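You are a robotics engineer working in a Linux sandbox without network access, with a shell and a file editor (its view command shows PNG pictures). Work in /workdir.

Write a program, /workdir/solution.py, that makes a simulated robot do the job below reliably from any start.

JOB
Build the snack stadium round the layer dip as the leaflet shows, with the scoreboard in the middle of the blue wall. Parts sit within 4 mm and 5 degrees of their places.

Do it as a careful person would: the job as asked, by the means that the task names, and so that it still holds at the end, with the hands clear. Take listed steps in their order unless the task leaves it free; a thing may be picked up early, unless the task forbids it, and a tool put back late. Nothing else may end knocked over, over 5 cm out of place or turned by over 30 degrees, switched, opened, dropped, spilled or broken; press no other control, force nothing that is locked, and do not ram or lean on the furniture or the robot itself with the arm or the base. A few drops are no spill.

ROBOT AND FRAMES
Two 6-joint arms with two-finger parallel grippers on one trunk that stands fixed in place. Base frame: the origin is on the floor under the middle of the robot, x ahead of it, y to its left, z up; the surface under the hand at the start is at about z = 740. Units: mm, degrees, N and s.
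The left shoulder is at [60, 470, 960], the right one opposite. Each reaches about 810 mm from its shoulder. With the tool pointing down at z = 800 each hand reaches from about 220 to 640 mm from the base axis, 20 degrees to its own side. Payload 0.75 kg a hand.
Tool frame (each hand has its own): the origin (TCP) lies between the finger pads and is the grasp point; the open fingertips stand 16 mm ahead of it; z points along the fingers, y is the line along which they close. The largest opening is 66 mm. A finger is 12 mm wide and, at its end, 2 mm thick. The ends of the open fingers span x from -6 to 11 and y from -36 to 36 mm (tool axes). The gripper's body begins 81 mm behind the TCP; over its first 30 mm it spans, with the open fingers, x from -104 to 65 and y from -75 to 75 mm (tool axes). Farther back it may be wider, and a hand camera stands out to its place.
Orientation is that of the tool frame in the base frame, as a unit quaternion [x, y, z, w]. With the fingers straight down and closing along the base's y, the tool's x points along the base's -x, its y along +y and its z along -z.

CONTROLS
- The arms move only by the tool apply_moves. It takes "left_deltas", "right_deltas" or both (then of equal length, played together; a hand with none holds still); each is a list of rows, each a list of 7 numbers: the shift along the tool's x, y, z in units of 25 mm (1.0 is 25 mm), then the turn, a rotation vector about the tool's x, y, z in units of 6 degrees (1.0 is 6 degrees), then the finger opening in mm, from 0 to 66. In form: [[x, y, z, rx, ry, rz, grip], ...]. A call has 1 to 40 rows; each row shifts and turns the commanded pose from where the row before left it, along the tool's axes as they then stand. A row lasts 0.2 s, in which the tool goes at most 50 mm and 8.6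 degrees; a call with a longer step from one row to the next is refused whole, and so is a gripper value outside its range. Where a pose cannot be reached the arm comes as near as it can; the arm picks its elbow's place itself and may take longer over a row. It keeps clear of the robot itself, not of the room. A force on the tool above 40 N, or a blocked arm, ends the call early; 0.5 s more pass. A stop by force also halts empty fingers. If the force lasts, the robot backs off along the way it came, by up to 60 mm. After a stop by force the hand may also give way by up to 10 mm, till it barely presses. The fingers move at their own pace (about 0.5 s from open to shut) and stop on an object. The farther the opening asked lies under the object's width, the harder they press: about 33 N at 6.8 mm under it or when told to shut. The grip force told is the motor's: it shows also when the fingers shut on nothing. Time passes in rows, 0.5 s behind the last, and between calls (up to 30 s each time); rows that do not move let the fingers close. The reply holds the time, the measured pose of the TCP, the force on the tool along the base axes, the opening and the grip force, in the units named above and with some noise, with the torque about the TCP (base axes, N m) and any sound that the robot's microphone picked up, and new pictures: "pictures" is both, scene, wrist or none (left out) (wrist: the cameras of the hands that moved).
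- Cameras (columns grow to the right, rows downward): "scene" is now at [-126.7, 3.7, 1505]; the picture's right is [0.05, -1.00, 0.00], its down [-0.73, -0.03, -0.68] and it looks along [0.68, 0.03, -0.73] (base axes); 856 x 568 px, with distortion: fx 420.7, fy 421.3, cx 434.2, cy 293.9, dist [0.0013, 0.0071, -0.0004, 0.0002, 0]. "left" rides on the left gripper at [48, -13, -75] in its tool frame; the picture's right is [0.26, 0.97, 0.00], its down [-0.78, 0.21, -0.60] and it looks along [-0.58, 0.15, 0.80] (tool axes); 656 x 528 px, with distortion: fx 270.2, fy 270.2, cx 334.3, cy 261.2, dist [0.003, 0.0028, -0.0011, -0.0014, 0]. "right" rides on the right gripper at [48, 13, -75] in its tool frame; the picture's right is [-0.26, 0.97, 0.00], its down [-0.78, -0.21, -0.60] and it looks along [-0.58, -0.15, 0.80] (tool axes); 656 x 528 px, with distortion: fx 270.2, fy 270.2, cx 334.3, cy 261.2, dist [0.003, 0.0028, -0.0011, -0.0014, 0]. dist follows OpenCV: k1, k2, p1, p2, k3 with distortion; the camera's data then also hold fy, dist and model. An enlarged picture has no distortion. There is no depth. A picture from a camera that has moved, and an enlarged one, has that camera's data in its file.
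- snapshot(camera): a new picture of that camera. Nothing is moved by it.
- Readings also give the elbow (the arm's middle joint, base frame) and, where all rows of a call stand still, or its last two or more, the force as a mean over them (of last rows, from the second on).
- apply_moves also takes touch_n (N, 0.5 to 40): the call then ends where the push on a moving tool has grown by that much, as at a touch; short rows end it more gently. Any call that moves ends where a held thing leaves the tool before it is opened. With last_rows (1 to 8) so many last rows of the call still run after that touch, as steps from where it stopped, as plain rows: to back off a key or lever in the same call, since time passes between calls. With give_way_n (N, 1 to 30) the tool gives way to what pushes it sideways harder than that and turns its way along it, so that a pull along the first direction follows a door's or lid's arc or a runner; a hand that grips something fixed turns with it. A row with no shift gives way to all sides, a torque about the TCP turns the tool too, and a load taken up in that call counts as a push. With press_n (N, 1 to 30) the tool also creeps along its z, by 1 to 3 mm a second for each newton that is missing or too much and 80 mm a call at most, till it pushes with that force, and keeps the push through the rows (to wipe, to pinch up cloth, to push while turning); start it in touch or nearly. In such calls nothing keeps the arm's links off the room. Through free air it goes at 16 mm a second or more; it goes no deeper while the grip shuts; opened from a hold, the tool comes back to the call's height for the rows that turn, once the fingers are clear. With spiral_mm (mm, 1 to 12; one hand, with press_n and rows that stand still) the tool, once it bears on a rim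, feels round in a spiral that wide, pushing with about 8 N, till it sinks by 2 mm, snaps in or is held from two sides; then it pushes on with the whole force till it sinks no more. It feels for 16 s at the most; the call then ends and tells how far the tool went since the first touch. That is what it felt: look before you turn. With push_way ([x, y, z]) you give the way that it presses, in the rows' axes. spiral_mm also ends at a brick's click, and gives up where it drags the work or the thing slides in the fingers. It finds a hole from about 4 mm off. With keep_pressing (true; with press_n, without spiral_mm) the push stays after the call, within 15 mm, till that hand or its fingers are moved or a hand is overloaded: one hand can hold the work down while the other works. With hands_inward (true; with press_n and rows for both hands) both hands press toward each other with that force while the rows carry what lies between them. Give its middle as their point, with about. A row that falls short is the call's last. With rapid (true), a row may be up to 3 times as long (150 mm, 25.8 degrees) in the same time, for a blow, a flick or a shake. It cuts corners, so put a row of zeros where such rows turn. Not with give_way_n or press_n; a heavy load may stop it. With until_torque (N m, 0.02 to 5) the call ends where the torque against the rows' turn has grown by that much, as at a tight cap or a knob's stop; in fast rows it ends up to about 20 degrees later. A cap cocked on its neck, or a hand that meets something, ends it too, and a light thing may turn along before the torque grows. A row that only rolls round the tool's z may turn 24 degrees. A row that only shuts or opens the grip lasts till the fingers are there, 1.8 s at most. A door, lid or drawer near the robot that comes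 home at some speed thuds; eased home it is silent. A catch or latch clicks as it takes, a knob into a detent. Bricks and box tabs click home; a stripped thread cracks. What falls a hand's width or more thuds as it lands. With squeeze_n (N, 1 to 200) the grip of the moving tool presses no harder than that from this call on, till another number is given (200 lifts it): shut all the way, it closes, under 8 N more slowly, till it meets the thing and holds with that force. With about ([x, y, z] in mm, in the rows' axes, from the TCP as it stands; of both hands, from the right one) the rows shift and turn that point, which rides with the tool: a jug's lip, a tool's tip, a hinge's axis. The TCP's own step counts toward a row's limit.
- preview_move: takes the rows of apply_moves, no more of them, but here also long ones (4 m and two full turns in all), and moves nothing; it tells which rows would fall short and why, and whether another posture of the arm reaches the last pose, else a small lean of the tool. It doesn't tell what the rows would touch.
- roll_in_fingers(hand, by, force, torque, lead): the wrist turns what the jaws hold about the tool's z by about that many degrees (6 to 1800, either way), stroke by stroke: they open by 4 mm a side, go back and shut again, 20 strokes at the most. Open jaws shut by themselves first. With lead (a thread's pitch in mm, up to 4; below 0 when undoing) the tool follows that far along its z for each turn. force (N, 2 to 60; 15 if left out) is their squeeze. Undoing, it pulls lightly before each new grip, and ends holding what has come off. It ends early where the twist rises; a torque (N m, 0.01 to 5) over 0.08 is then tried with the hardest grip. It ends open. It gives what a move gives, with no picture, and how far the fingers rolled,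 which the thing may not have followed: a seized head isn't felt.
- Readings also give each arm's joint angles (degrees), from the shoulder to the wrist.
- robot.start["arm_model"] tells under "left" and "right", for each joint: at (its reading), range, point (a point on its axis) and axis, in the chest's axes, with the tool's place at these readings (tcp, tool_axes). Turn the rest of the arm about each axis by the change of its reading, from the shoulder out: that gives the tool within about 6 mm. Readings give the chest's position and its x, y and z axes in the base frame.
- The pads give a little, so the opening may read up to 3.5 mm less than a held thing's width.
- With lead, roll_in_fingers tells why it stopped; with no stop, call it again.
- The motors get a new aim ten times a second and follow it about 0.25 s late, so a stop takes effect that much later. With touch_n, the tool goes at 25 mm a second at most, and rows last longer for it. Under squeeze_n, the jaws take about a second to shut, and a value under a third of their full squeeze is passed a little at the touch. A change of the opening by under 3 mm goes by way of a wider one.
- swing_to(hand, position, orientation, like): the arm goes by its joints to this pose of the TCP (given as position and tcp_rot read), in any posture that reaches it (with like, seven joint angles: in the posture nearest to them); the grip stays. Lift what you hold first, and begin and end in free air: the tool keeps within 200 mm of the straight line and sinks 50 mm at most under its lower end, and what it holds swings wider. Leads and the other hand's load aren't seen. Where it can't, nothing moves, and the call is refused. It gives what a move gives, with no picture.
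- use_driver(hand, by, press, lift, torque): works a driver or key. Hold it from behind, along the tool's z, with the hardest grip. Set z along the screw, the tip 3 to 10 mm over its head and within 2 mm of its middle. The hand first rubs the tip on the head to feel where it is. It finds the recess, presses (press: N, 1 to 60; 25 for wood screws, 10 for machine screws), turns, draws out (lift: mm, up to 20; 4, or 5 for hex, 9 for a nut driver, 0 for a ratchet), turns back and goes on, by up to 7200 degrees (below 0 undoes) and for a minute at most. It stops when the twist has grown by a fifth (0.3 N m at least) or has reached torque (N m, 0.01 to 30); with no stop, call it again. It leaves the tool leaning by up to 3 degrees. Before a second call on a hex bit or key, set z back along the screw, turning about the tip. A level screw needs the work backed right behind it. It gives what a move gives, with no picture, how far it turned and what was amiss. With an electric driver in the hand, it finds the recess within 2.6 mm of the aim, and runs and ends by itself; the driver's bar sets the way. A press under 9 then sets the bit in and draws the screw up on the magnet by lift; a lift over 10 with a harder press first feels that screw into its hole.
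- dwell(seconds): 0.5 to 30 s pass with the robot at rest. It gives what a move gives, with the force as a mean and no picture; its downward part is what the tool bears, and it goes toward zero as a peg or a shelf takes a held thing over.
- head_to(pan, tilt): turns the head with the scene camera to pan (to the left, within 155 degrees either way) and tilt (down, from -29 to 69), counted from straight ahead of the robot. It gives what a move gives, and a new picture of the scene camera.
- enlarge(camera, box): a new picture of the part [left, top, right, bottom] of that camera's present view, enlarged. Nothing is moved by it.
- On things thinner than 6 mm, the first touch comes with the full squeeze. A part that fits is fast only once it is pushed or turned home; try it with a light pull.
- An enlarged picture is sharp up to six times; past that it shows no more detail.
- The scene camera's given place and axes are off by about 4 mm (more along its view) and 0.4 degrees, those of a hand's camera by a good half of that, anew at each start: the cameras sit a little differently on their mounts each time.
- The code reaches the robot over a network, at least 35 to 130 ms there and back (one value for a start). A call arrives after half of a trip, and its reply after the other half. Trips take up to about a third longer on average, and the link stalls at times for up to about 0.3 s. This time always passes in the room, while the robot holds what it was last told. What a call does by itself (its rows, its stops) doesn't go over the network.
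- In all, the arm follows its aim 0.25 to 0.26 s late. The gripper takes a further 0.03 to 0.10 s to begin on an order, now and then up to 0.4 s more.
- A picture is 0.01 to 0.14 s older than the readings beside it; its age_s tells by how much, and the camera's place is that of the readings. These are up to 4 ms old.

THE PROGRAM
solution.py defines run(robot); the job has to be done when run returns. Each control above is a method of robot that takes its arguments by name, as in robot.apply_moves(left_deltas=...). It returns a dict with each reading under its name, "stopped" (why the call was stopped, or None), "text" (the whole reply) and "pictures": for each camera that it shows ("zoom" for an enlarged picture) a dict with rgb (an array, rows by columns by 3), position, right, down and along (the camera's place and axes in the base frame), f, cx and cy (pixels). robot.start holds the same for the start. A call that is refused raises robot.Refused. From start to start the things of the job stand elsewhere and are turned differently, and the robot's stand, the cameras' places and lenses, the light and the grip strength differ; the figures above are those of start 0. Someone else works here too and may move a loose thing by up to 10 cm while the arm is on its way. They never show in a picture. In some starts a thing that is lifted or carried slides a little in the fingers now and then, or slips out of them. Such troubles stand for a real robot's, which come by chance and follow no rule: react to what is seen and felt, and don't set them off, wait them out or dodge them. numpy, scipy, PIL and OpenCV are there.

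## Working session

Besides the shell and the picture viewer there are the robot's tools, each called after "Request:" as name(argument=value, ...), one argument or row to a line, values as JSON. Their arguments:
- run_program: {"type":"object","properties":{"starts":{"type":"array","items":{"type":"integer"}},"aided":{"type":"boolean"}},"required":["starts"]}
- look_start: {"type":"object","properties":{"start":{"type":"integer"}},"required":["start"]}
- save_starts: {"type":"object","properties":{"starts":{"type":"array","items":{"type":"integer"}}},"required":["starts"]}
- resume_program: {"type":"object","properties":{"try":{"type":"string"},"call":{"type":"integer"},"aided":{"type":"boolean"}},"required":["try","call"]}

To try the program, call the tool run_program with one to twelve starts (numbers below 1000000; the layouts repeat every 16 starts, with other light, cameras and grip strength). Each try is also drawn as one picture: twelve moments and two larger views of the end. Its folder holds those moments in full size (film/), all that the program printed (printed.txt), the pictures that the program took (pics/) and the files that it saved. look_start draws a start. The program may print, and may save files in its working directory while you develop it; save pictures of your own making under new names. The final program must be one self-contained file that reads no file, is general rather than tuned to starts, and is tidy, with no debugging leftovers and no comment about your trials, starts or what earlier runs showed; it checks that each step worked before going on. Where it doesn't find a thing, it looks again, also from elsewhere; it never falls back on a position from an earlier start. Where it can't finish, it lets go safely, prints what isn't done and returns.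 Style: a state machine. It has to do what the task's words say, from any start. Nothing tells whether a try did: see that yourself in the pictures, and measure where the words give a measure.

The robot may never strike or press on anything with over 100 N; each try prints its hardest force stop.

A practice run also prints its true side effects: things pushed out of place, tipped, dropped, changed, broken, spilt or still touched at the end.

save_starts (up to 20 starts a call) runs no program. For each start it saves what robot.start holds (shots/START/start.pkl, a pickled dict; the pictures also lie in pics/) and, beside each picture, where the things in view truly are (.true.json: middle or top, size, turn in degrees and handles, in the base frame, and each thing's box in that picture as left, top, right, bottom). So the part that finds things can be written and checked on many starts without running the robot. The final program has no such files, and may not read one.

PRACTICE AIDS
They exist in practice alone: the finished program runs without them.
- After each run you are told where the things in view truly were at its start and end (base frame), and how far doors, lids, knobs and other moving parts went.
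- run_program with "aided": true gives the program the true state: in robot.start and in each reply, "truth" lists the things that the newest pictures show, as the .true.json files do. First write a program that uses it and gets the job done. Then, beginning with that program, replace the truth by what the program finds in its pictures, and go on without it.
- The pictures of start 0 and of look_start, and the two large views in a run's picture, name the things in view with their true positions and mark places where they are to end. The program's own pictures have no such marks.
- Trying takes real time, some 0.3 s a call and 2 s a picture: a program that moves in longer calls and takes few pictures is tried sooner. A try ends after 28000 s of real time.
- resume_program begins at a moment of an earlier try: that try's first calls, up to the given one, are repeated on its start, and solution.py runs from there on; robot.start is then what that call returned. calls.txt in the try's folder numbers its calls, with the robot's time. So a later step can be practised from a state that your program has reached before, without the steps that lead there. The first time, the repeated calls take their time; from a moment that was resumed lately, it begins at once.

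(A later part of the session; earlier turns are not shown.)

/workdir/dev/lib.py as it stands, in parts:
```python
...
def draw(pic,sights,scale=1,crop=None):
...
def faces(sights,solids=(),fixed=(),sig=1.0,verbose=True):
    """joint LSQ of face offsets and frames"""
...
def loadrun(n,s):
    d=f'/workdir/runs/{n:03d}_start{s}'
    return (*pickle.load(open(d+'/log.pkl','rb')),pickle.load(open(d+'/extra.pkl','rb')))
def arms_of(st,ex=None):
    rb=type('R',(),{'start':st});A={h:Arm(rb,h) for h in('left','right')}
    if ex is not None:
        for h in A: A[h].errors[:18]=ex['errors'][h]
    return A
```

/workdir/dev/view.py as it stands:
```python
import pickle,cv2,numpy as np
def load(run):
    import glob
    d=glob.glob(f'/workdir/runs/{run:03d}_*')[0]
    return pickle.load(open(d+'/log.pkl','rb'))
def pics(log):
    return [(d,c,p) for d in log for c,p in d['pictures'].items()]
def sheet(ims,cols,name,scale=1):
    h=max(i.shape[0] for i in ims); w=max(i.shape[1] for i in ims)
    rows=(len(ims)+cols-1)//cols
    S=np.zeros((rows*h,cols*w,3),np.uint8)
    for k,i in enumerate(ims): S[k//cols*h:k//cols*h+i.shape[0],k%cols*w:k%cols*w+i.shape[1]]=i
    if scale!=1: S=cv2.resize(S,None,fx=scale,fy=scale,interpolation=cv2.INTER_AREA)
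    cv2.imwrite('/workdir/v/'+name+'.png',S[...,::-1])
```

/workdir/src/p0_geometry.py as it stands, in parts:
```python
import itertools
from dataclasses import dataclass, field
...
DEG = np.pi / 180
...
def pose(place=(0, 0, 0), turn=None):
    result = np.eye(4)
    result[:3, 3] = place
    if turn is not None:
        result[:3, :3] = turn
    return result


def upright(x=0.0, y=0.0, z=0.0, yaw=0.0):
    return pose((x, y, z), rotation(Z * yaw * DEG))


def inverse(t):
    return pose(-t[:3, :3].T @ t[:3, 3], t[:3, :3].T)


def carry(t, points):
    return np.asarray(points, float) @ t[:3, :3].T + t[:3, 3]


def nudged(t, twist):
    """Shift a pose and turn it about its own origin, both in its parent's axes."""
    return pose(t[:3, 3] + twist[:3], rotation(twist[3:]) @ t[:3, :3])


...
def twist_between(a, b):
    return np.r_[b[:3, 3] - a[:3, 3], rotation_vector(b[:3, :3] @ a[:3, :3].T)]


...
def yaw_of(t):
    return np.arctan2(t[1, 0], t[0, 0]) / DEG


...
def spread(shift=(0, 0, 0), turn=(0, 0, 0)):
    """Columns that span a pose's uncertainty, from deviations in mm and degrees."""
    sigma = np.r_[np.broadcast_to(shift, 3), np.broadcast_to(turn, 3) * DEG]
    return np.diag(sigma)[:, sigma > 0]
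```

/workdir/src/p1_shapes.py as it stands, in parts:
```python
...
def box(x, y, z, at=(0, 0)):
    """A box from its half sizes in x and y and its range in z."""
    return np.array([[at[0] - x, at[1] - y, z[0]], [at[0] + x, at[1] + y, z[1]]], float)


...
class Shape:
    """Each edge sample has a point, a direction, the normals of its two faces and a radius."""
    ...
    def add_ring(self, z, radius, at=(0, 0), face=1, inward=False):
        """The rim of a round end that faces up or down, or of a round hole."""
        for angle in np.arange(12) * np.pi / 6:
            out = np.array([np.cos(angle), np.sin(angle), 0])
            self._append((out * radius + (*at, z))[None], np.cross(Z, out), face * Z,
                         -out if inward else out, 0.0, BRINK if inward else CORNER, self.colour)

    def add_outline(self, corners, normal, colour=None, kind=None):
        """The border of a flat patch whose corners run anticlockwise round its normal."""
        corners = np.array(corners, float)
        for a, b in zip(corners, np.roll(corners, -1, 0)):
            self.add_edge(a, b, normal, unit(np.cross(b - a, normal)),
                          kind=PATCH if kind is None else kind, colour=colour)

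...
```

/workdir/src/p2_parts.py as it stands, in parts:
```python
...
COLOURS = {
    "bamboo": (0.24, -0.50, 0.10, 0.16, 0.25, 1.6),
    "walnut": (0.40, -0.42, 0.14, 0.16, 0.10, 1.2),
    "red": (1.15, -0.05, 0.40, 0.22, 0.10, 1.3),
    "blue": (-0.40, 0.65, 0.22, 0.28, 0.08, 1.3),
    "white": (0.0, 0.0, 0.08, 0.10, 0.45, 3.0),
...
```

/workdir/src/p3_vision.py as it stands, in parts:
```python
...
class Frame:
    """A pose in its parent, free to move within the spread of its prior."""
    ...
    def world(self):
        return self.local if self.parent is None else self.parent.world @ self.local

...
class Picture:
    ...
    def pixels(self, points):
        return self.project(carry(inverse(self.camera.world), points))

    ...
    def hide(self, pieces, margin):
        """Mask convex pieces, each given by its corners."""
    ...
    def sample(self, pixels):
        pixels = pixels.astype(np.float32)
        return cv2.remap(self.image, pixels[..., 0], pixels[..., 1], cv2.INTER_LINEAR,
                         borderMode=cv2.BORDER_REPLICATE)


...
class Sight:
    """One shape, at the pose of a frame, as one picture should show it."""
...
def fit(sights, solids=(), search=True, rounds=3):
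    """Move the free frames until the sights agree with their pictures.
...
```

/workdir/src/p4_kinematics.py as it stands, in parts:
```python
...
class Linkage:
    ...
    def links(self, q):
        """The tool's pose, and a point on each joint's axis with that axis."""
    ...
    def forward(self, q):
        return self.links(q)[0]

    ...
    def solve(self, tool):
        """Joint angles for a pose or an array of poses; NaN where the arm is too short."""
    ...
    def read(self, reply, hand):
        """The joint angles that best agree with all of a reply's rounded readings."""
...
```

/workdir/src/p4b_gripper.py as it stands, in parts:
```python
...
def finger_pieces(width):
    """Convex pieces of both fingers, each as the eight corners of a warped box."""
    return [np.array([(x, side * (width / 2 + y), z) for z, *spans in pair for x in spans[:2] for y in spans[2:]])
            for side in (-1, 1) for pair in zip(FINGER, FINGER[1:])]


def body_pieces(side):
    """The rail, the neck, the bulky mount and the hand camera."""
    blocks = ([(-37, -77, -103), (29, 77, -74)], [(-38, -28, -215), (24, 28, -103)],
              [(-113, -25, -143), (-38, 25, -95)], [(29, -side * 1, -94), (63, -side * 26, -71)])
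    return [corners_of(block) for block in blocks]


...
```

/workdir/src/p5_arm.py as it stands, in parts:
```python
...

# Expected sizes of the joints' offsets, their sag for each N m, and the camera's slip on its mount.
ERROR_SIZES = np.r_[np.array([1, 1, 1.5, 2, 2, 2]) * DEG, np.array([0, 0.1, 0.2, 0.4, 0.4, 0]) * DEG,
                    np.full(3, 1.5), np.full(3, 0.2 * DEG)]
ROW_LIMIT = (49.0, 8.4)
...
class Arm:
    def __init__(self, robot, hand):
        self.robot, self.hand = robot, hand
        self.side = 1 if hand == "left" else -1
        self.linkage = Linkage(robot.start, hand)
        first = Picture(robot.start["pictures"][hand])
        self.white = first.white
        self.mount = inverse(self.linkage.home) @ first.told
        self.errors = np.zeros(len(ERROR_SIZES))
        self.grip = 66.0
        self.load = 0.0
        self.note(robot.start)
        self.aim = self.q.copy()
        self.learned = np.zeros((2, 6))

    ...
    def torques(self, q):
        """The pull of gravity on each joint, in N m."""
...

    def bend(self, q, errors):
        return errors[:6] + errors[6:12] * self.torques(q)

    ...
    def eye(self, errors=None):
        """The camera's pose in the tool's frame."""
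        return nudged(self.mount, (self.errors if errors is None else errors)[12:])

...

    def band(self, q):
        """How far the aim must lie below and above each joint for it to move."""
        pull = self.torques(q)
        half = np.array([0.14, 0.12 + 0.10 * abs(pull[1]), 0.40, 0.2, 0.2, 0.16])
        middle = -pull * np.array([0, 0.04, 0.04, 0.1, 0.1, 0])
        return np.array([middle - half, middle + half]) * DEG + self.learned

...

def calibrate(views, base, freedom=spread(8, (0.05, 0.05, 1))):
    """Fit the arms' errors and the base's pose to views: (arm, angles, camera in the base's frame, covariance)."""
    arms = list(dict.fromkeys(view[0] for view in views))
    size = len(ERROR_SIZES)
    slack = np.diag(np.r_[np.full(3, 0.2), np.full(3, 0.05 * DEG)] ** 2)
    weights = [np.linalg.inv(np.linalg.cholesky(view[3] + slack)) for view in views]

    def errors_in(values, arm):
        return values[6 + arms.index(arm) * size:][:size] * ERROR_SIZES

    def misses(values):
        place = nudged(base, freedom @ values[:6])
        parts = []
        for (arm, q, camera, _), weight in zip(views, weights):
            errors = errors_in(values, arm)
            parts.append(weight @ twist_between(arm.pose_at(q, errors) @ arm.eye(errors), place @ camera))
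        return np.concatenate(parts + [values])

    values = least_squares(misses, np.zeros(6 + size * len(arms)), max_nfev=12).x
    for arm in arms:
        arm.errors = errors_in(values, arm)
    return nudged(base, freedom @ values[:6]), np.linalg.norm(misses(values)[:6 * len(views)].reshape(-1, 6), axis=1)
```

View /workdir/v/close.png

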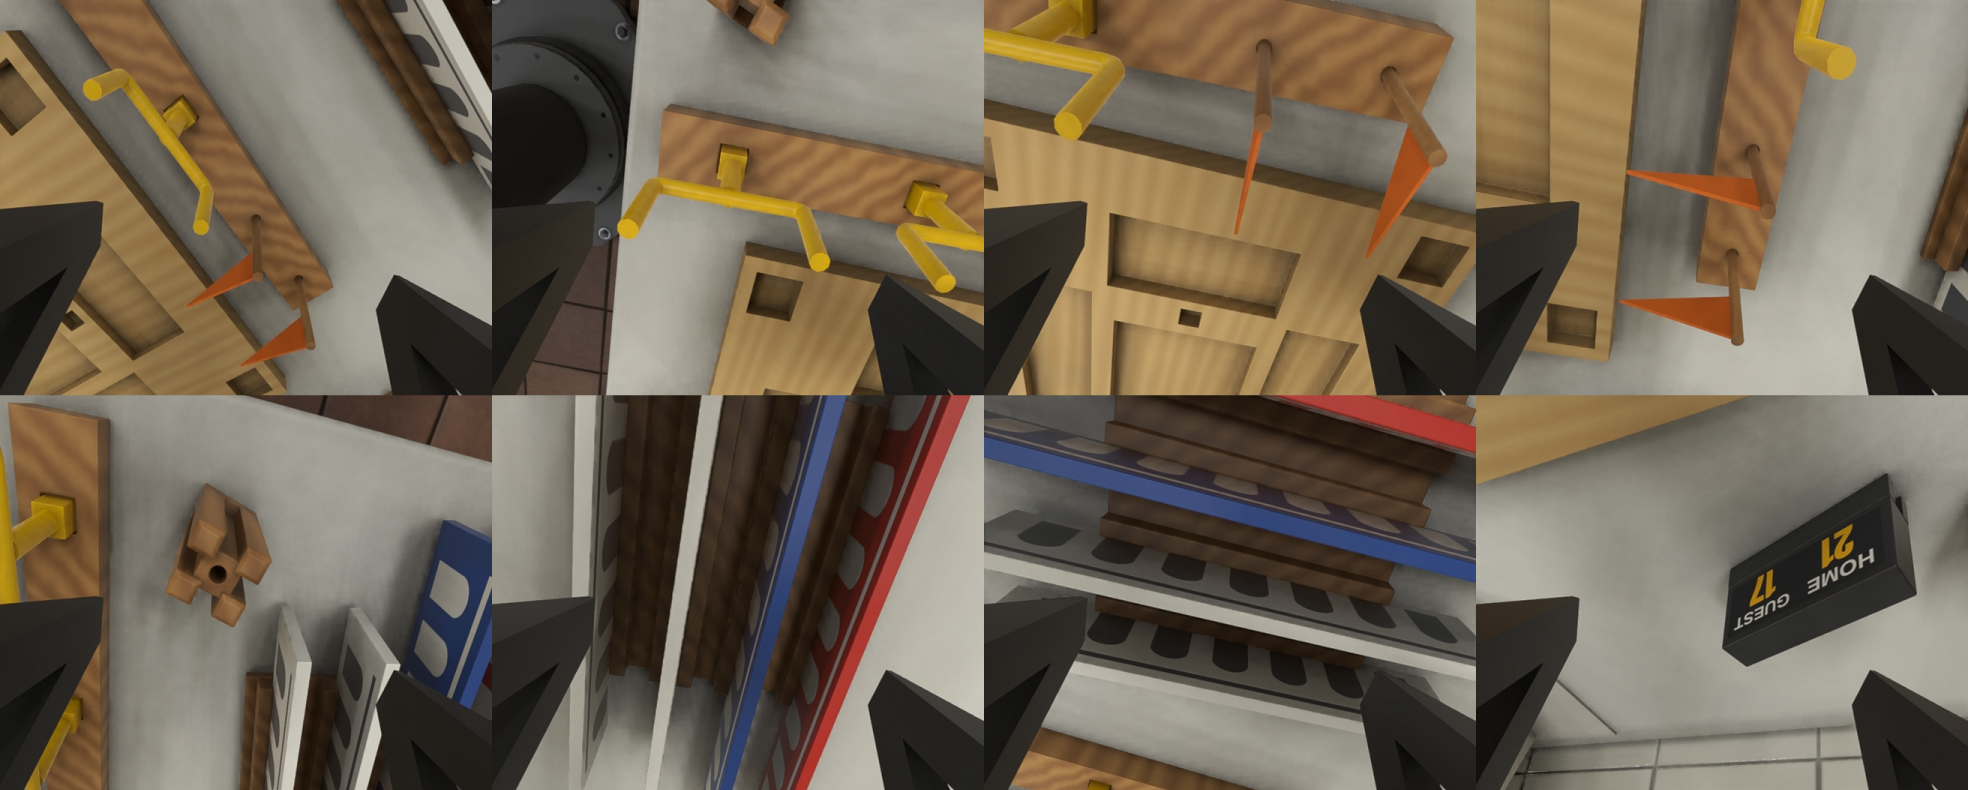

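View /workdir/v/leaf.png

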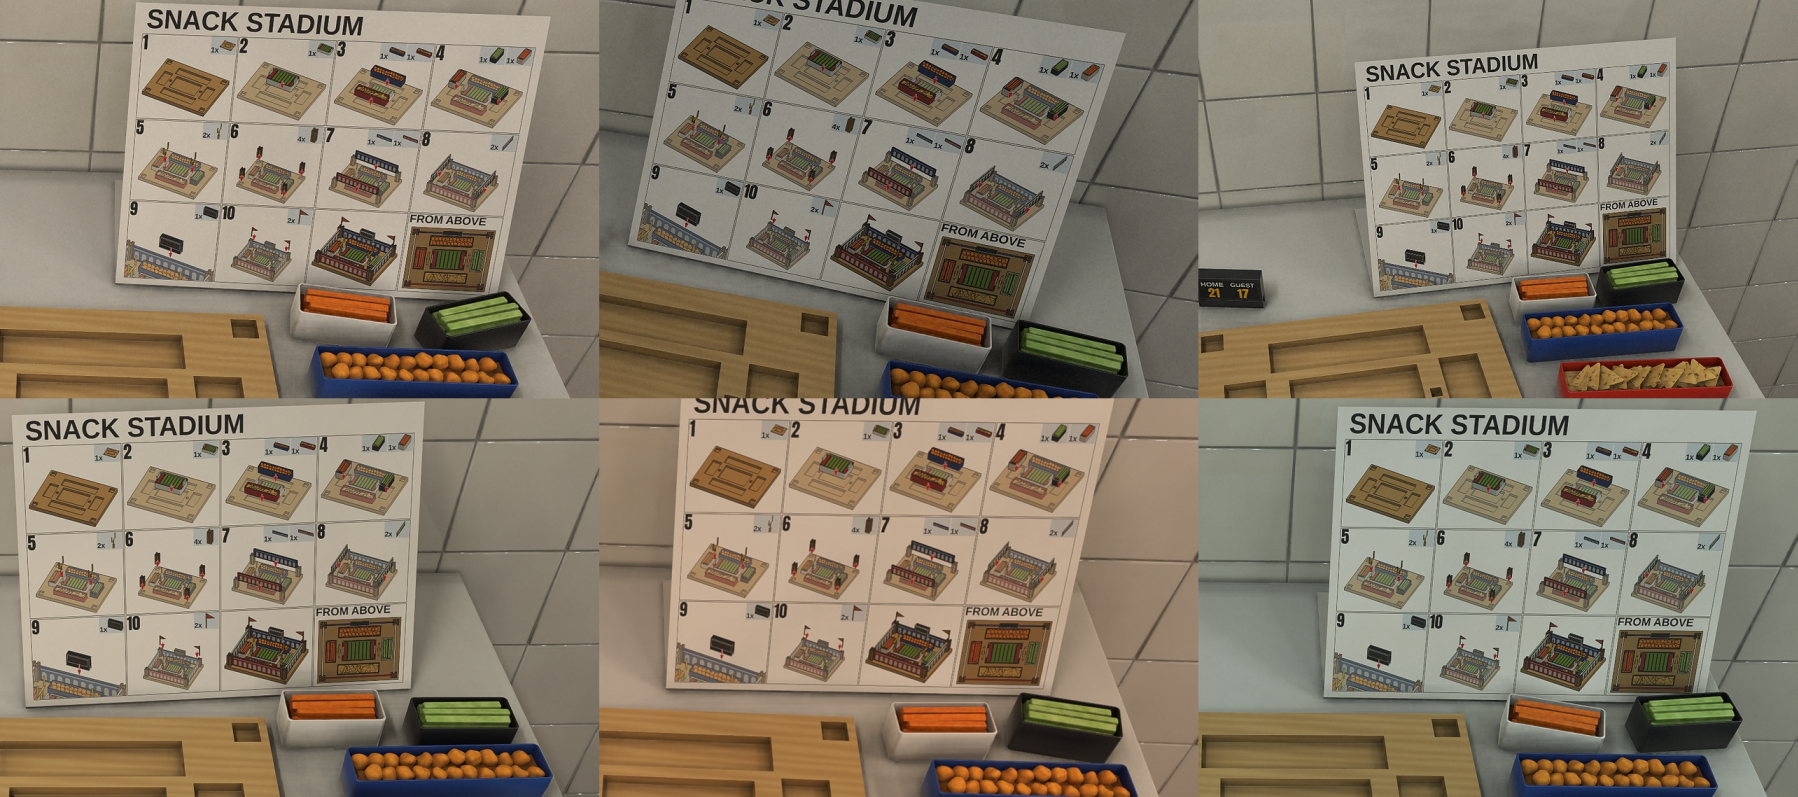

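```bash
cd /workdir/dev; cat a8.py a10.py | head -80; cat > b1.py <<'E'
from lib import *
st,log=load(4)
P=pics(log)
for i,(d,c,p) in enumerate(P):
    if i>=25: print(i,d.get('tag'),c,p['rgb'].shape,list(d.keys()) if i==27 else '',round(p['f']),np.round(p['position']))
for n in (0,1,2,3,5,12):
    st,log,ex=loadrun(7,n)
    print(n,[(i,e['tag'],list(e['pictures'])[0]) for i,e in enumerate(log) if e['tag'] not in('cal',) and not e['tag'].startswith('sil') and list(e['pictures'])[0]!='zoom'])
E
python3 b1.py
```

```text
exec(open('lib.py').read())
def loadrun(n,s):
    d=f'/workdir/runs/{n:03d}_start{s}'
    return (*pickle.load(open(d+'/log.pkl','rb')),pickle.load(open(d+'/extra.pkl','rb')))
BASE=base_shape();out={}
for s in (0,1,2,3,5,12):
    st,log,ex=loadrun(7,s);rb=type('R',(),{'start':st});A={h:Arm(rb,h) for h in('left','right')}
    t=[t for t in st['truth'] if t['name']=='stadium base'][0];base=upright(*t['centre'][:2],740,t['yaw'])
    V=[]
    for d in log:
        if d['tag']!='cal': continue
        a=A[d['hand']];pic=Picture(d['pictures'][a.hand],a.white);pic.camera=Frame(pic.told,spread(7,2.5))
        pic.hidden=cv2.dilate((pic.rgb.max(2)<55).astype(np.uint8),np.ones((7,7)))
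        sg=Sight(pic,BASE,Frame(base),most=400);fit([sg],rounds=5)
        V.append((a.hand,a.motors_of(pic),inverse(base)@pic.camera.local,pic.camera.covariance,d['q'][a.hand],sg.agreement,d['pictures'][a.hand]['age_s'],pic.told))
    out[s]=({k:v for k,v in st.items() if k!='pictures'}|{'pictures':{h:dict(st['pictures'][h]) for h in A}},base,V)
pickle.dump(out,open('cal7.pkl','wb'))
exec(open('lib.py').read())
import copy,os
def loadrun(n,s):
    d=f'/workdir/runs/{n:03d}_start{s}'
    return (*pickle.load(open(d+'/log.pkl','rb')),pickle.load(open(d+'/extra.pkl','rb')))
BASE=base_shape()
if not os.path.exists('edges7.pkl'):
  out={}
  for s in (0,1,2,3,5,12):
    st,log,ex=loadrun(7,s);rb=type('R',(),{'start':st});A={h:Arm(rb,h) for h in('left','right')}
    t=[t for t in st['truth'] if t['name']=='stadium base'][0];base=upright(*t['centre'][:2],740,t['yaw'])
    V=[]
    for d in log:
        if d['tag']!='cal': continue
        a=A[d['hand']];pic=Picture(d['pictures'][a.hand],a.white);pic.camera=Frame(pic.told,spread(7,2.5))
        pic.hidden=cv2.dilate((pic.rgb.max(2)<55).astype(np.uint8),np.ones((7,7)))
        sg=Sight(pic,BASE,Frame(base),most=500);fit([sg],rounds=5)
        sg.lay_out([]);o,m=sg.find_edges(3,1);ok=(m[:,0]>.2)&(abs(o[:,0])<1.5)&(BASE.kind[sg.index]==BRINK)
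        V.append((a.hand,d['q'][a.hand],carry(inverse(base),sg.points[ok]),sg.pixels[ok]+sg.normal[ok]*o[ok],sg.normal[ok],pic.focal,pic.centre,pic.lens,o[ok,0].std()))
    out[s]=({k:v for k,v in st.items() if k!='pictures'}|{'pictures':{h:dict(st['pictures'][h]) for h in A}},base,V)
  pickle.dump(out,open('edges7.pkl','wb'))
out=pickle.load(open('edges7.pkl','rb'))
class P: project=Picture.project
groups={'off':np.array([1,1,1.5,2,2,3])*DEG,'sag':np.array([0,.1,.2,.4,.4,0])*DEG,'mount':np.r_[np.full(3,1.5),np.full(3,.2*DEG)],
 'shift':np.full(3,3.),'tilt':np.full(2,.3*DEG),'len':np.full(2,1.5),'intr':np.array([2,2,2.]),'k':np.array([.005,.002,.002])}
for s,(st,base,V) in out.items():
  rb=type('R',(),{'start':st});A={h:Arm(rb,h) for h in('left','right')}
  print(s,'single',np.mean([v[-1] for v in V]))
  for use in (('off','mount'),('off','sag','mount'),('off','mount','intr'),('off','mount','shift'),('off','mount','len'),('off','mount','tilt'),('off','mount','intr','k'),tuple(groups)):
    n=sum(len(groups[g]) for g in use)
    def un(x):
        d={g:np.zeros(len(v)) for g,v in groups.items()};i=0
        for g in use: d[g]=x[i:i+len(groups[g])]*groups[g];i+=len(groups[g])
        return d
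    def f(x):
        B=nudged(base,spread(.3,(.01,.01,.3))@x[:6]);r=[]
        for h,q,pts,px,nr,fo,ce,le,_ in V:
            d=un(x[6+n*(h=='right'):][:n]);a=A[h];k=copy.copy(a.linkage);k.upper+=d['len'][0];k.fore+=d['len'][1];k.shoulder=k.shoulder+d['shift']
            T=k.forward(q+d['off']+d['sag']*a.torques(q));Rt=rotation(np.r_[d['tilt'],0]);T=pose(k.shoulder-Rt@k.shoulder,Rt)@T
            p=P();p.focal=fo+d['intr'][0];p.centre=ce+d['intr'][1:];p.lens=le+np.array([d['k'][0],0,d['k'][1],d['k'][2],0])
            r.append(((p.project(carry(inverse(T@nudged(a.mount,d['mount']))@B,pts))-px)*nr).sum(1))
        return np.r_[np.concatenate(r)/.8,x]
    r=least_squares(f,np.zeros(6+2*n),max_nfev=6);m=len(r.fun)-len(r.x)
    print('  ',use[1:],'rms %.3f'%(r.fun[:m].std()*.8),'prior %.1f'%(r.x@r.x),*[un(r.x[6+n*i:][:n])[use[-1]]/(DEG if use[-1]=='tilt' else 1) for i in(0,1)] if len(use)==3 and 'sag' not in use else '')
25 g6 right (528, 656, 3)  270 [ 391. -136.  907.]
26 g0 right (528, 656, 3)  270 [ 391. -136.  907.]
27 holder left (528, 656, 3) ['stopped', 'text', 'time', 'left_position', 'left_tcp_rot', 'left_wrist_force', 'left_mean force', 'left_moment', 'left_gripper_width', 'left_grip_force', 'left_joint angles', 'left_elbow', 'right_position', 'right_tcp_rot', 'right_wrist_force', 'right_mean force', 'right_moment', 'right_gripper_width', 'right_grip_force', 'right_joint angles', 'right_elbow', "left joints allow a turn about the tool's z of", 'chest position', 'chest axes', 'head pan, tilt', 'taken', 'tag', 'cmd', 'pictures'] 270 [ 395.  225. 1033.]
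28 holder zoom (527, 656, 3)  612 [ 395.  225. 1033.]
29 goal left (528, 656, 3)  270 [309. 224. 991.]
30 goal zoom (527, 656, 3)  612 [309. 224. 991.]
31 pen left (528, 656, 3)  270 [471. 222. 968.]
32 pen zoom (527, 656, 3)  612 [471. 222. 968.]
33 pen left (528, 656, 3)  270 [440. 150. 976.]
34 pen zoom (527, 656, 3)  612 [440. 150. 976.]
35 post left (528, 656, 3)  270 [270. 232. 972.]
36 post zoom (527, 656, 3)  612 [270. 232. 972.]
37 rack left (528, 656, 3)  270 [394. 330. 975.]
38 rack zoom (527, 656, 3)  612 [394. 330. 975.]
39 rack left (528, 656, 3)  270 [418. 395. 975.]
40 rack zoom (527, 656, 3)  612 [418. 395. 975.]
41 score left (528, 656, 3)  270 [544. 140. 922.]
42 score zoom (527, 656, 3)  612 [544. 140. 922.]
0 [(0, 'scene', 'scene')]
1 [(0, 'scene', 'scene'), (19, 'rim', 'left'), (21, 'dragged', 'left'), (23, 'scene', 'scene'), (24, 'dish hover', 'right'), (26, 'dish down', 'right'), (28, 'dish shut', 'right'), (30, 'dish lifted', 'right'), (32, 'dish wait', 'right'), (34, 'dish over', 'right'), (36, 'dish near', 'right'), (38, 'dish in', 'right'), (40, 'dish done', 'right')]
2 [(0, 'scene', 'scene'), (19, 'dish hover', 'right'), (21, 'dish down', 'right'), (23, 'dish shut', 'right'), (25, 'dish lifted', 'right'), (27, 'dish wait', 'right'), (29, 'dish over', 'right'), (31, 'dish near', 'right'), (33, 'dish in', 'right'), (35, 'dish done', 'right')]
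3 [(0, 'scene', 'scene'), (19, 'red hover', 'right'), (21, 'red down', 'right'), (23, 'red shut', 'right'), (25, 'red lifted', 'right'), (27, 'red over', 'right'), (29, 'red near', 'right'), (31, 'red in', 'right'), (33, 'red done', 'right'), (35, 'blue hover', 'right'), (37, 'blue down', 'right'), (39, 'blue shut', 'right'), (41, 'blue lifted', 'right'), (43, 'blue over', 'right'), (45, 'blue near', 'right'), (47, 'blue in', 'right'), (49, 'blue done', 'right'), (51, 'black hover', 'right'), (53, 'black down', 'right'), (55, 'black shut', 'right'), (57, 'black lifted', 'right'), (59, 'black over', 'right'), (61, 'black near', 'right'), (63, 'black in', 'right'), (65, 'black done', 'right')]
5 [(0, 'scene', 'scene'), (19, 'wall hover', 'left'), (21, 'wall down', 'left'), (23, 'wall shut', 'left'), (25, 'wall lifted', 'left'), (27, 'wall wait', 'left'), (29, 'wall meet', 'left'), (31, 'wall meet2', 'right'), (33, 'wall both', 'right'), (35, 'wall taken', 'right'), (37, 'wall wait2', 'right')]
12 [(0, 'scene', 'scene'), (19, 'post hover', 'left'), (21, 'post down', 'left'), (23, 'post shut', 'left'), (25, 'post lifted', 'left'), (27, 'post over', 'left'), (29, 'post near', 'left'), (31, 'post in', 'left'), (33, 'post done', 'left'), (35, 'goal hover', 'left'), (37, 'goal down', 'left'), (39, 'goal shut', 'left'), (41, 'goal lifted', 'left'), (43, 'goal over', 'left'), (45, 'goal near', 'left'), (47, 'goal in', 'left'), (49, 'goal done', 'left')]
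```

```bash
cd /workdir; python3 - <<'E'
import re
s=open('src/p5_arm.py').read()
s=s.replace('''# Expected sizes of the joints' offsets, their sag for each N m, and the camera's slip on its mount.
ERROR_SIZES = np.r_[np.array([1, 1, 1.5, 2, 2, 2]) * DEG, np.array([0, 0.1, 0.2, 0.4, 0.4, 0]) * DEG,
                    np.full(3, 1.5), np.full(3, 0.2 * DEG)]''','''# Expected sizes of the joints' offsets, their sag for each N m, the camera's slip on its mount,
# the shift and tilt of the arm's stand, and the errors in the two long links.
ERROR_SIZES = np.r_[np.array([1, 1, 1.5, 2, 2, 3]) * DEG, np.array([0, 0.1, 0.2, 0.4, 0.4, 0]) * DEG,
                    np.full(3, 1.5), np.full(3, 0.25 * DEG), np.full(3, 4.0), np.array([0.6, 0.6, 0]) * DEG,
                    np.full(2, 1.5)]''')
s=s.replace('''        self.errors = np.zeros(len(ERROR_SIZES))
        self.grip''','''        self.assume(np.zeros(len(ERROR_SIZES)))
        self.grip''')
a=s.index('    def bend(self');b=s.index('    def band(self')
s=s[:a]+'''    def assume(self, errors):
        self.errors = errors
        self.eye = nudged(self.mount, errors[12:18])
        shoulder = pose(self.linkage.shoulder)
        self.stand = nudged(shoulder, errors[18:24]) @ inverse(shoulder)
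        self.model = copy.copy(self.linkage)
        self.model.upper += errors[24]
        self.model.fore += errors[25]

    def bend(self, q):
        return self.errors[:6] + self.errors[6:12] * self.torques(q)

    def pose_at(self, q):
        """Where the tool truly is when the motors read q."""
        return self.stand @ self.model.forward(q + self.bend(q))

    def angles_for(self, tool):
        q = self.model.solve(inverse(self.stand) @ tool)
        return q - self.bend(q - self.errors[:6])

    @property
    def tool(self):
        return self.pose_at(self.q)

    def calibrate(self, views):
        """Fit the arm's errors to views: (angles, the camera's pose as seen, its covariance)."""
        slack = np.diag(np.r_[np.full(3, 0.15), np.full(3, 0.04 * DEG)] ** 2)
        weights = [np.linalg.inv(np.linalg.cholesky(0.1 * covariance + slack)) for _, _, covariance in views]

        def misses(values):
            self.assume(values * ERROR_SIZES)
            return np.concatenate([weight @ twist_between(self.pose_at(q) @ self.eye, camera)
                                   for (q, camera, _), weight in zip(views, weights)] + [values])

        values = least_squares(misses, np.zeros(len(ERROR_SIZES)), max_nfev=8).x
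        return np.linalg.norm(misses(values)[:6 * len(views)].reshape(-1, 6), axis=1)

'''+s[b:]
s=s[:s.index('def calibrate(views, base')].rstrip()+'\n\n\n'
open('src/p5_arm.py','w').write(s)
s=open('src/p0_geometry.py').read()
s=s.replace('import itertools','import copy\nimport itertools');open('src/p0_geometry.py','w').write(s)
s=open('dev/lib.py').read()
s=s[:s.index('def arms_of')]+'''def arms_of(st,err=None):
    rb=type('R',(),{'start':st});A={h:Arm(rb,h) for h in('left','right')}
    if err is not None:
        for h in A: A[h].assume(err[h])
    return A
'''
open('dev/lib.py','w').write(s)
E
cd dev; cat > b2.py <<'E'
from lib import *
out=pickle.load(open('cal7.pkl','rb'));res={}
for s,(st,base,V) in out.items():
    A=arms_of(st);res[s]={'base':base}
    for h,a in A.items():
        vs=[(v[4],base@v[2],v[3]) for v in V if v[0]==h and v[5]>.8]
        t=time.time();loo=[]
        for i in range(len(vs)):
            a.calibrate(vs[:i]+vs[i+1:]);q,c,_=vs[i];d=twist_between(a.pose_at(q),c@inverse(a.eye));loo.append(np.linalg.norm(d[:3]))
        t=time.time();r=a.calibrate(vs);print(s,h,r,'loo',np.array(loo),round(time.time()-t,2),a.errors[12:15],a.errors[18:21])
        res[s][h]=a.errors
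pickle.dump(res,open('err7.pkl','wb'))
E
python3 b2.py
```

```text
0 left [1.35 1.49 1.15 1.07 0.72 0.85 1.15] loo [0.25 0.15 0.39 0.43 0.13 0.28 0.24] 0.39 [ 1.71 -1.29 -2.1 ] [5.6  0.5  0.04]
0 right [1.25 1.67 1.67 1.29 0.88 1.25 0.64] loo [0.12 0.25 0.1  0.61 0.26 0.24 0.25] 0.25 [ 0.04 -0.77  1.12] [ 1.11  1.34 -0.31]
1 left [2.2  1.41 0.99 0.89 0.85 1.09 0.88] loo [0.56 0.41 0.56 0.36 0.23 0.39 0.18] 0.31 [-3.27 -0.23  1.21] [0.9  0.54 0.69]
1 right [0.95 1.22 0.94 1.24 1.19 0.93 0.66] loo [0.04 0.39 0.21 0.36 0.3  0.23 0.12] 0.34 [-1.49  0.25  1.28] [ 0.29 -0.67 -0.54]
2 left [1.55 1.48 1.4  2.6  1.9  1.52 1.19] loo [0.36 0.23 0.28 0.69 0.65 0.45 0.28] 0.28 [ 0.09 -0.14 -2.39] [ 4.7  -3.29  0.51]
2 right [1.82 1.48 0.63 1.9  2.22 1.17 1.03] loo [0.34 0.38 0.14 0.87 0.39 0.2  0.5 ] 0.33 [-1.27 -1.01  2.44] [-8.32 -1.7   1.42]
3 left [1.96 1.39 1.19 3.   1.4  1.23 1.53] loo [0.58 0.42 0.38 0.53 0.64 0.24 0.37] 0.32 [-1.08 -2.27 -0.49] [4.91 1.8  1.86]
3 right [1.52 0.98 0.69 0.97 1.46 1.11 0.94] loo [0.28 0.07 0.2  0.53 0.49 0.23 0.44] 0.26 [-0.9   1.26  0.49] [-6.23  0.35  1.14]
5 left [1.29 0.92 0.59 0.65 1.32 1.2  1.  ] loo [0.28 0.37 0.35 0.9  0.35 0.35 0.24] 0.26 [-0.77 -0.35  1.68] [1.85 0.44 0.11]
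5 right [2.3  1.08 1.43 1.52 1.21 1.39 1.33] loo [0.68 0.31 0.3  0.22 0.31 0.42 0.1 ] 0.23 [-0.1 -1.5  1. ] [-0.8   1.66  0.31]
12 left [2.34 1.15 1.15 0.56 1.24 1.28 1.34] loo [0.5  0.33 0.63 0.75 0.44 0.37 0.47] 0.33 [-2.65 -1.34  0.77] [-7.14 -4.13 -0.09]
12 right [1.68 0.83 1.55 0.74 0.99 1.23 0.87] loo [0.38 0.23 0.47 0.2  0.18 0.3  0.08] 0.21 [-0.47  1.19 -1.54] [ 0.66 -3.32  2.1 ]
```

```bash
cd /workdir/dev; cat >> lib.py <<'E'
class Run:
    def __init__(s,n,k,err=None):
        s.st,s.log,s.ex=loadrun(n,k)
        s.A=arms_of(s.st,pickle.load(open('/workdir/dev/err7.pkl','rb'))[k] if n==7 else s.ex['errors'])
        p=Picture(s.log[0]['pictures']['scene']);s.white=p.white;s.fix=s.ex['scene']@inverse(p.told)
    def pic(s,i,free=True):
        e=s.log[i];(c,d),=e['pictures'].items()
        if np.linalg.norm(np.array(d['position'])-s.ex['scene'][:3,3])<30:
            p=Picture(d,s.white);p.camera=Frame(s.ex['scene']@pose(turn=(inverse(s.ex['scene'])@s.fix@p.told)[:3,:3]),spread(0,.03) if free else None)
            for h,a in s.A.items(): p.hide([carry(a.pose_at(e['q'][h]),x) for x in finger_pieces(e['width'][h])+body_pieces(a.side)],3)
        else:
            a=s.A[e['hand']];p=Picture(d,a.white);t=a.pose_at(e['q'][a.hand])
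            p.hand=Frame(t,spread(.7,.15) if free else None)
            told=a.linkage.forward(e['q'][a.hand])@a.mount
            p.camera=Frame(a.eye@pose(turn=(inverse(told)@p.told)[:3,:3] if c=='zoom' else None),None,p.hand)
            p.hide([carry(t,x) for x in finger_pieces(e['width'][a.hand])],3)
        return p
    def truth(s,i,name,near=None):
        T=[t for t in (s.log[i]['truth'] if i is not None else s.st['truth']) or [] if t['name']==name]
        if near is not None: T.sort(key=lambda t:np.linalg.norm(np.array(t['centre'][:2])-near[:2]))
        t=T[0];return upright(*t['centre'][:2],t['centre'][2]-t['size'][2]/2,t['yaw'])
def around(pic,c,r,scale=3,sights=()):
    u,v=pic.pixels(c);return draw(pic,sights,scale,(max(u-r,0),max(v-r,0),u+r,v+r))
E
cat > b3.py <<'E'
from lib import *
r=Run(7,12)
ims=[]
for i in (19,21,25,29,31,35,37,41,45,47):
    p=r.pic(i);ims.append(cv2.resize(p.rgb[130:430,180:520],None,fx=1.5,fy=1.5,interpolation=cv2.INTER_CUBIC))
sheet(ims,4,'a')
st,log=load(4);P=pics(log)
sheet([cv2.resize(P[36][2]['rgb'][90:340,170:420],None,fx=3,fy=3,interpolation=cv2.INTER_CUBIC),cv2.resize(P[42][2]['rgb'][90:390,300:620],None,fx=2.5,fy=2.5,interpolation=cv2.INTER_CUBIC)],2,'b')
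E
python3 b3.py
```

```text
(no output)
```

View /workdir/v/a.png

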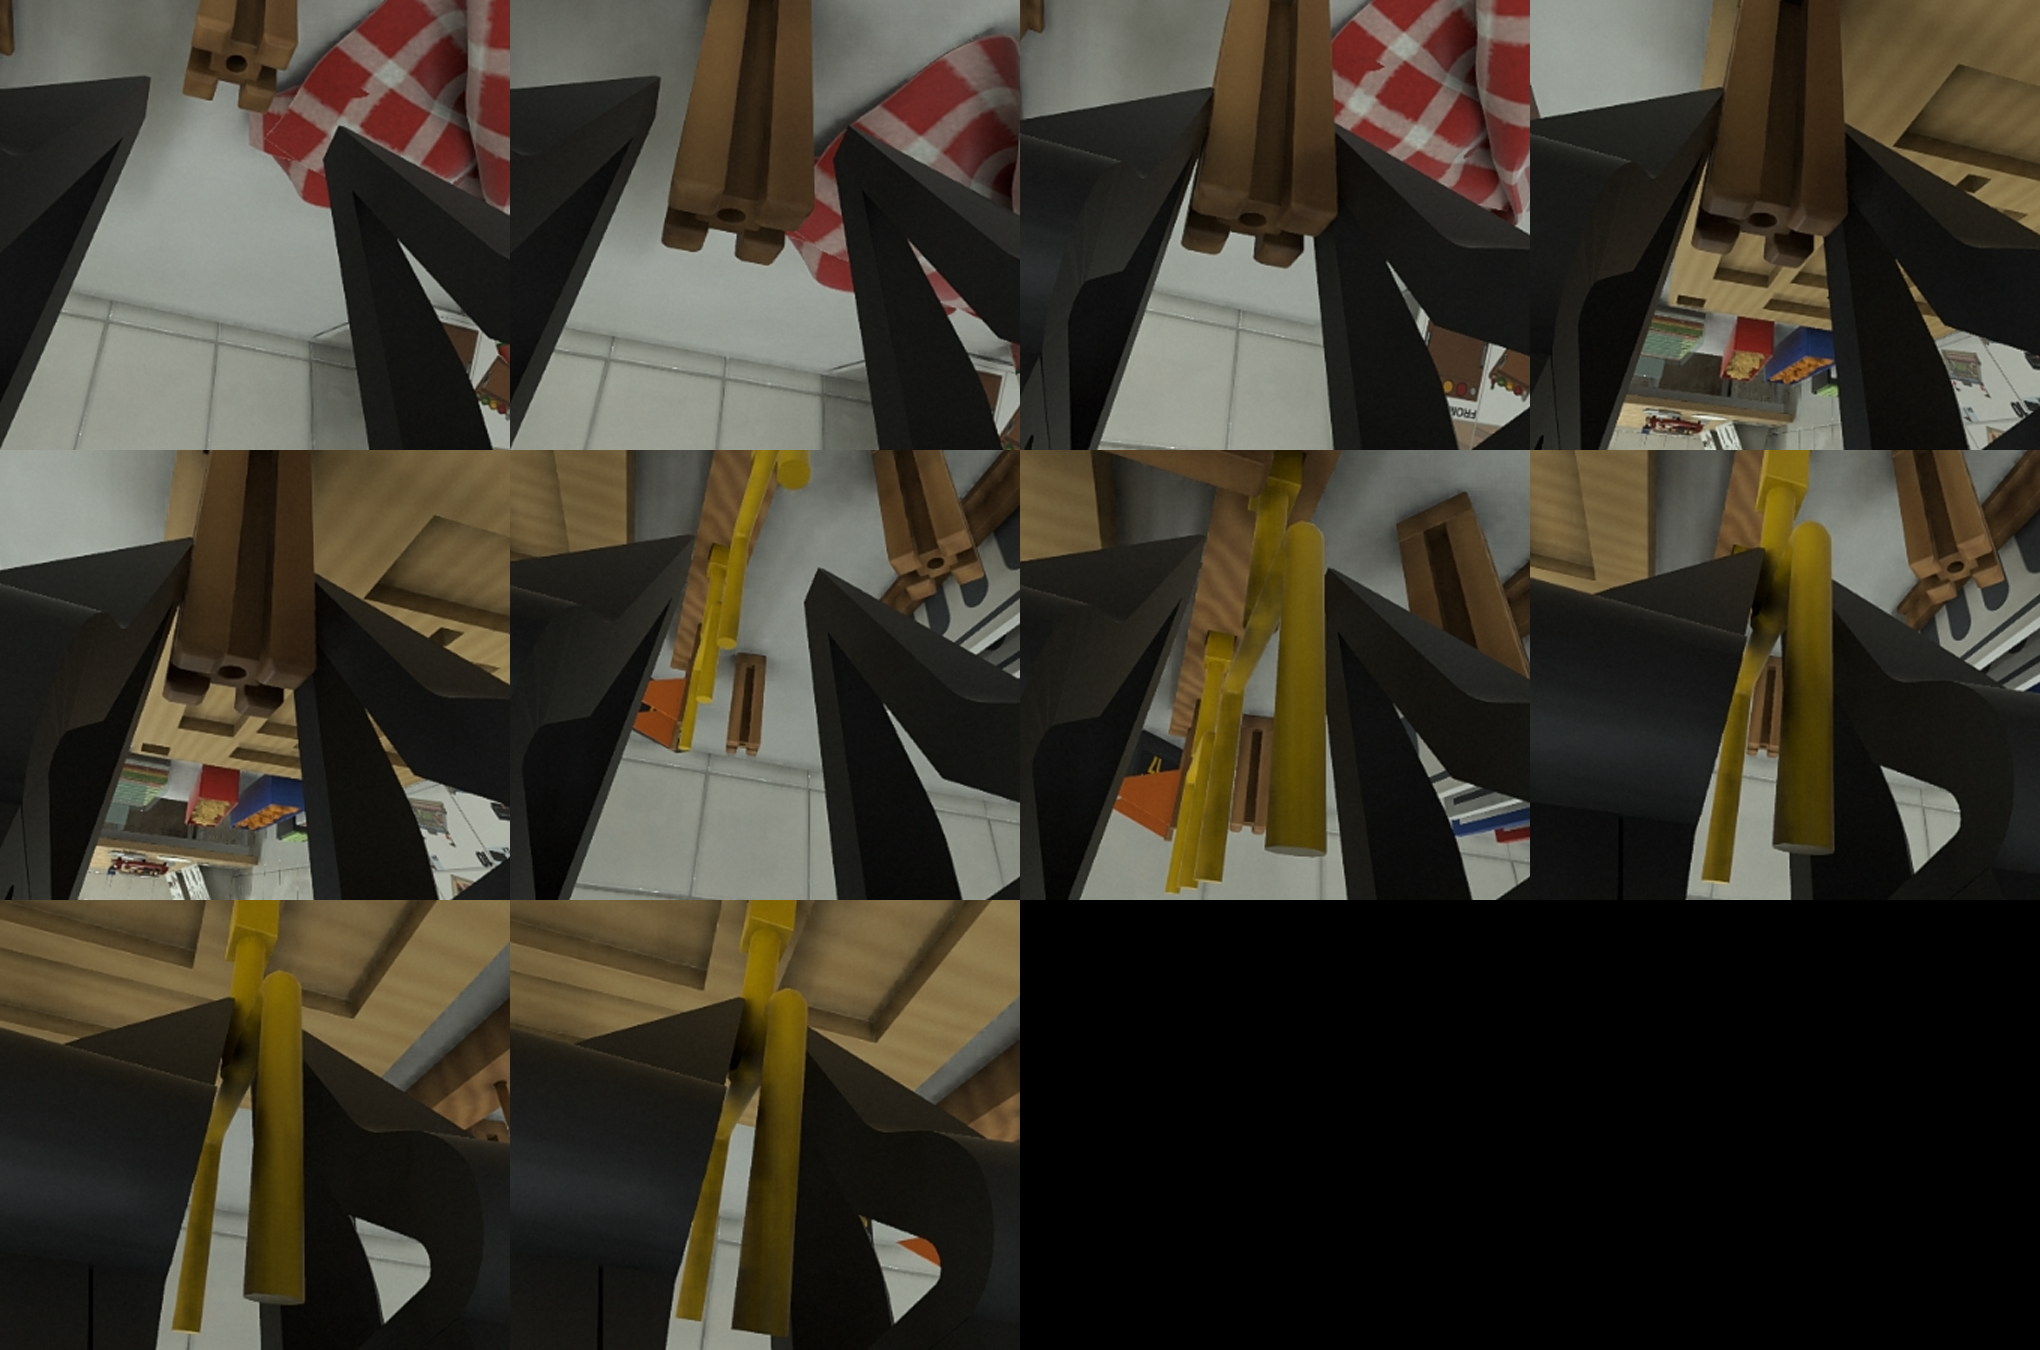

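View /workdir/v/b.png

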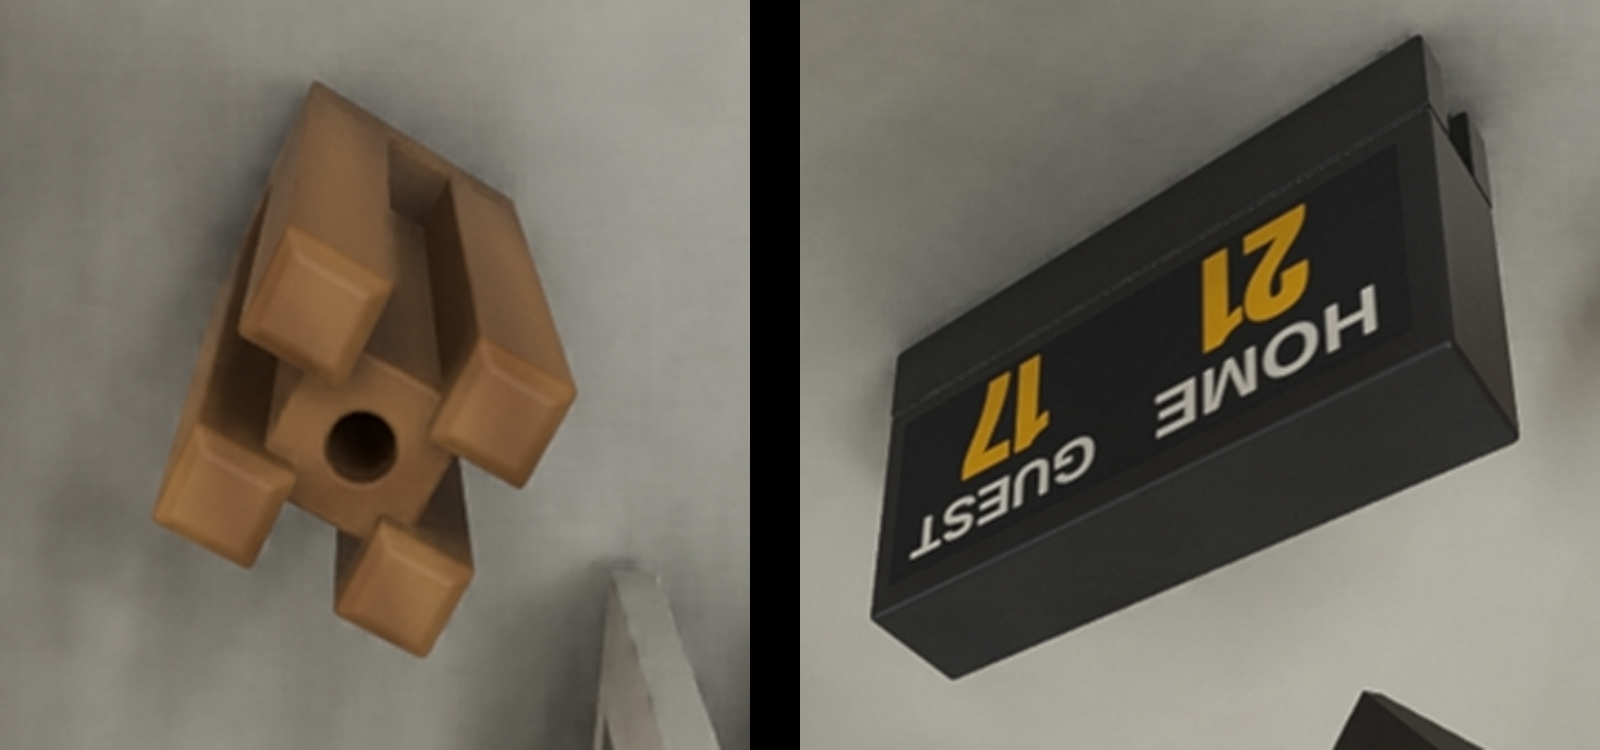

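```bash
cd /workdir/dev; cat >> lib.py <<'E'
def run4(i,free=True):
    global _r4
    if '_r4' not in globals():
        st,log=load(4);_r4=(pics(log),arms_of(st,pickle.load(open('/workdir/dev/err7.pkl','rb'))[0]))
    P,A=_r4;d,c,p=P[i];e=d if c!='zoom' else P[i-1][0];a=A['left'];q=a.linkage.read(e,'left')
    pic=Picture(p,a.white);told=a.linkage.forward(q)@a.mount;t=a.pose_at(q)
    pic.hand=Frame(t,spread(.7,.15) if free else None)
    pic.camera=Frame(a.eye@pose(turn=(inverse(told)@pic.told)[:3,:3] if c=='zoom' else None),None,pic.hand)
    pic.hide([carry(t,x) for x in finger_pieces(66)],3);return pic
def hues(sights):
    out={}
    for s in sights:
        if not s.count: continue
        c=s.picture.sample((s.pixels-2.5*s.normal)[None])[0];l=np.log(c+8)
        for k,v in zip(s.shape.paint[s.index],np.c_[l[:,0]-l[:,1],l[:,2]-l[:,1],c.max(1)/170]): out.setdefault(list(COLOURS)[k],[]).append(v)
    for k,v in out.items(): print('  hue',k,len(v),*np.percentile(v,(10,50,90),axis=0).T)
E
cat > b4.py <<'E'
from lib import *
def post_shape():
    cols=[box(4.5,4.5,(12,81),(s*8.5,t*8.5)) for s in(-1,1) for t in (-1,1)]
    shape=Shape("walnut",[box(13,13,(0,12)),box(7,7,(12,77))]+cols,step=1.5,keep=lambda p,axis:(axis==2)|(p[:,2]<80))
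    for s in (-1,1):
        for t in (-1,1):
            shape.add_outline([(s*8.5+a*3.3,t*8.5+b*3.3,84) for a,b in((-1,-1),(1,-1),(1,1),(-1,1))],Z)
    shape.add_ring(77,3.0,inward=True)
    return shape
S=post_shape();r=Run(7,12)
f=Frame(r.truth(None,'corner post',(416,530)),spread((3,3,0),(0,0,3)))
ps=[r.pic(i) for i in (19,21,20)];sg=[Sight(p,S,f,most=600) for p in ps]
p4=run4(36);f2=Frame(upright(316,243,740,163),spread((3,3,0),(0,0,3)));sg.append(Sight(p4,S,f2,most=600))
fit(sg[:2],rounds=4);fit(sg[3:],rounds=4);print(f.world[:3,3],yaw_of(f.world),f2.world[:3,3],yaw_of(f2.world),[s.agreement for s in sg])
hues(sg[:2]);hues(sg[3:])
faces(sg[:2]+sg[3:],fixed=[('z',0.0)])
sheet([around(s.picture,carry(s.frame.world,(0,0,50)),110,3,sg) for s in sg[:2]+sg[3:]],3,'a')
E
python3 b4.py
```

```text
[412.86 528.48 740.  ] 99.41979402047433 [316.05 243.55 740.  ] 162.93613073539902 [np.float64(0.8966386299809084), np.float64(0.8675351290304171), 0.0, np.float64(0.868614083935108)]
  hue walnut 628 [0.26 0.29 0.32] [-0.41 -0.37 -0.31] [0.27 0.52 0.65]
  hue walnut 324 [0.21 0.26 0.31] [-0.38 -0.28 -0.2 ] [0.31 0.6  0.7 ]
support 0.8909168573909223
   ('walnut', 'o', -3.0) -> -2.88 +- 0.09 n 24
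   ('walnut', 'x', -5.2) -> -5.04 +- 0.07 n 36
   ('walnut', 'x', -4.0) -> -3.92 +- 0.03 n 277
   ('walnut', 'x', -3.0) -> -2.76 +- 0.16 n 6
   ('walnut', 'x', 7.0) -> 7.02 +- 0.08 n 22
   ('walnut', 'x', 11.8) -> 11.68 +- 0.08 n 36
   ('walnut', 'x', 13.0) -> 13.04 +- 0.05 n 394
   ('walnut', 'y', -5.2) -> -5.44 +- 0.09 n 36
   ('walnut', 'y', -4.0) -> -3.86 +- 0.05 n 120
   ('walnut', 'y', -3.0) -> -2.89 +- 0.18 n 6
   ('walnut', 'y', 7.0) -> 6.99 +- 0.09 n 31
   ('walnut', 'y', 11.8) -> 12.01 +- 0.09 n 36
   ('walnut', 'y', 13.0) -> 12.94 +- 0.06 n 579
   ('walnut', 'z', 12.0) -> 11.59 +- 0.34 n 24
   ('walnut', 'z', 77.0) -> 78.06 +- 0.29 n 89
   ('walnut', 'z', 84.0) -> 84.02 +- 0.28 n 144
```

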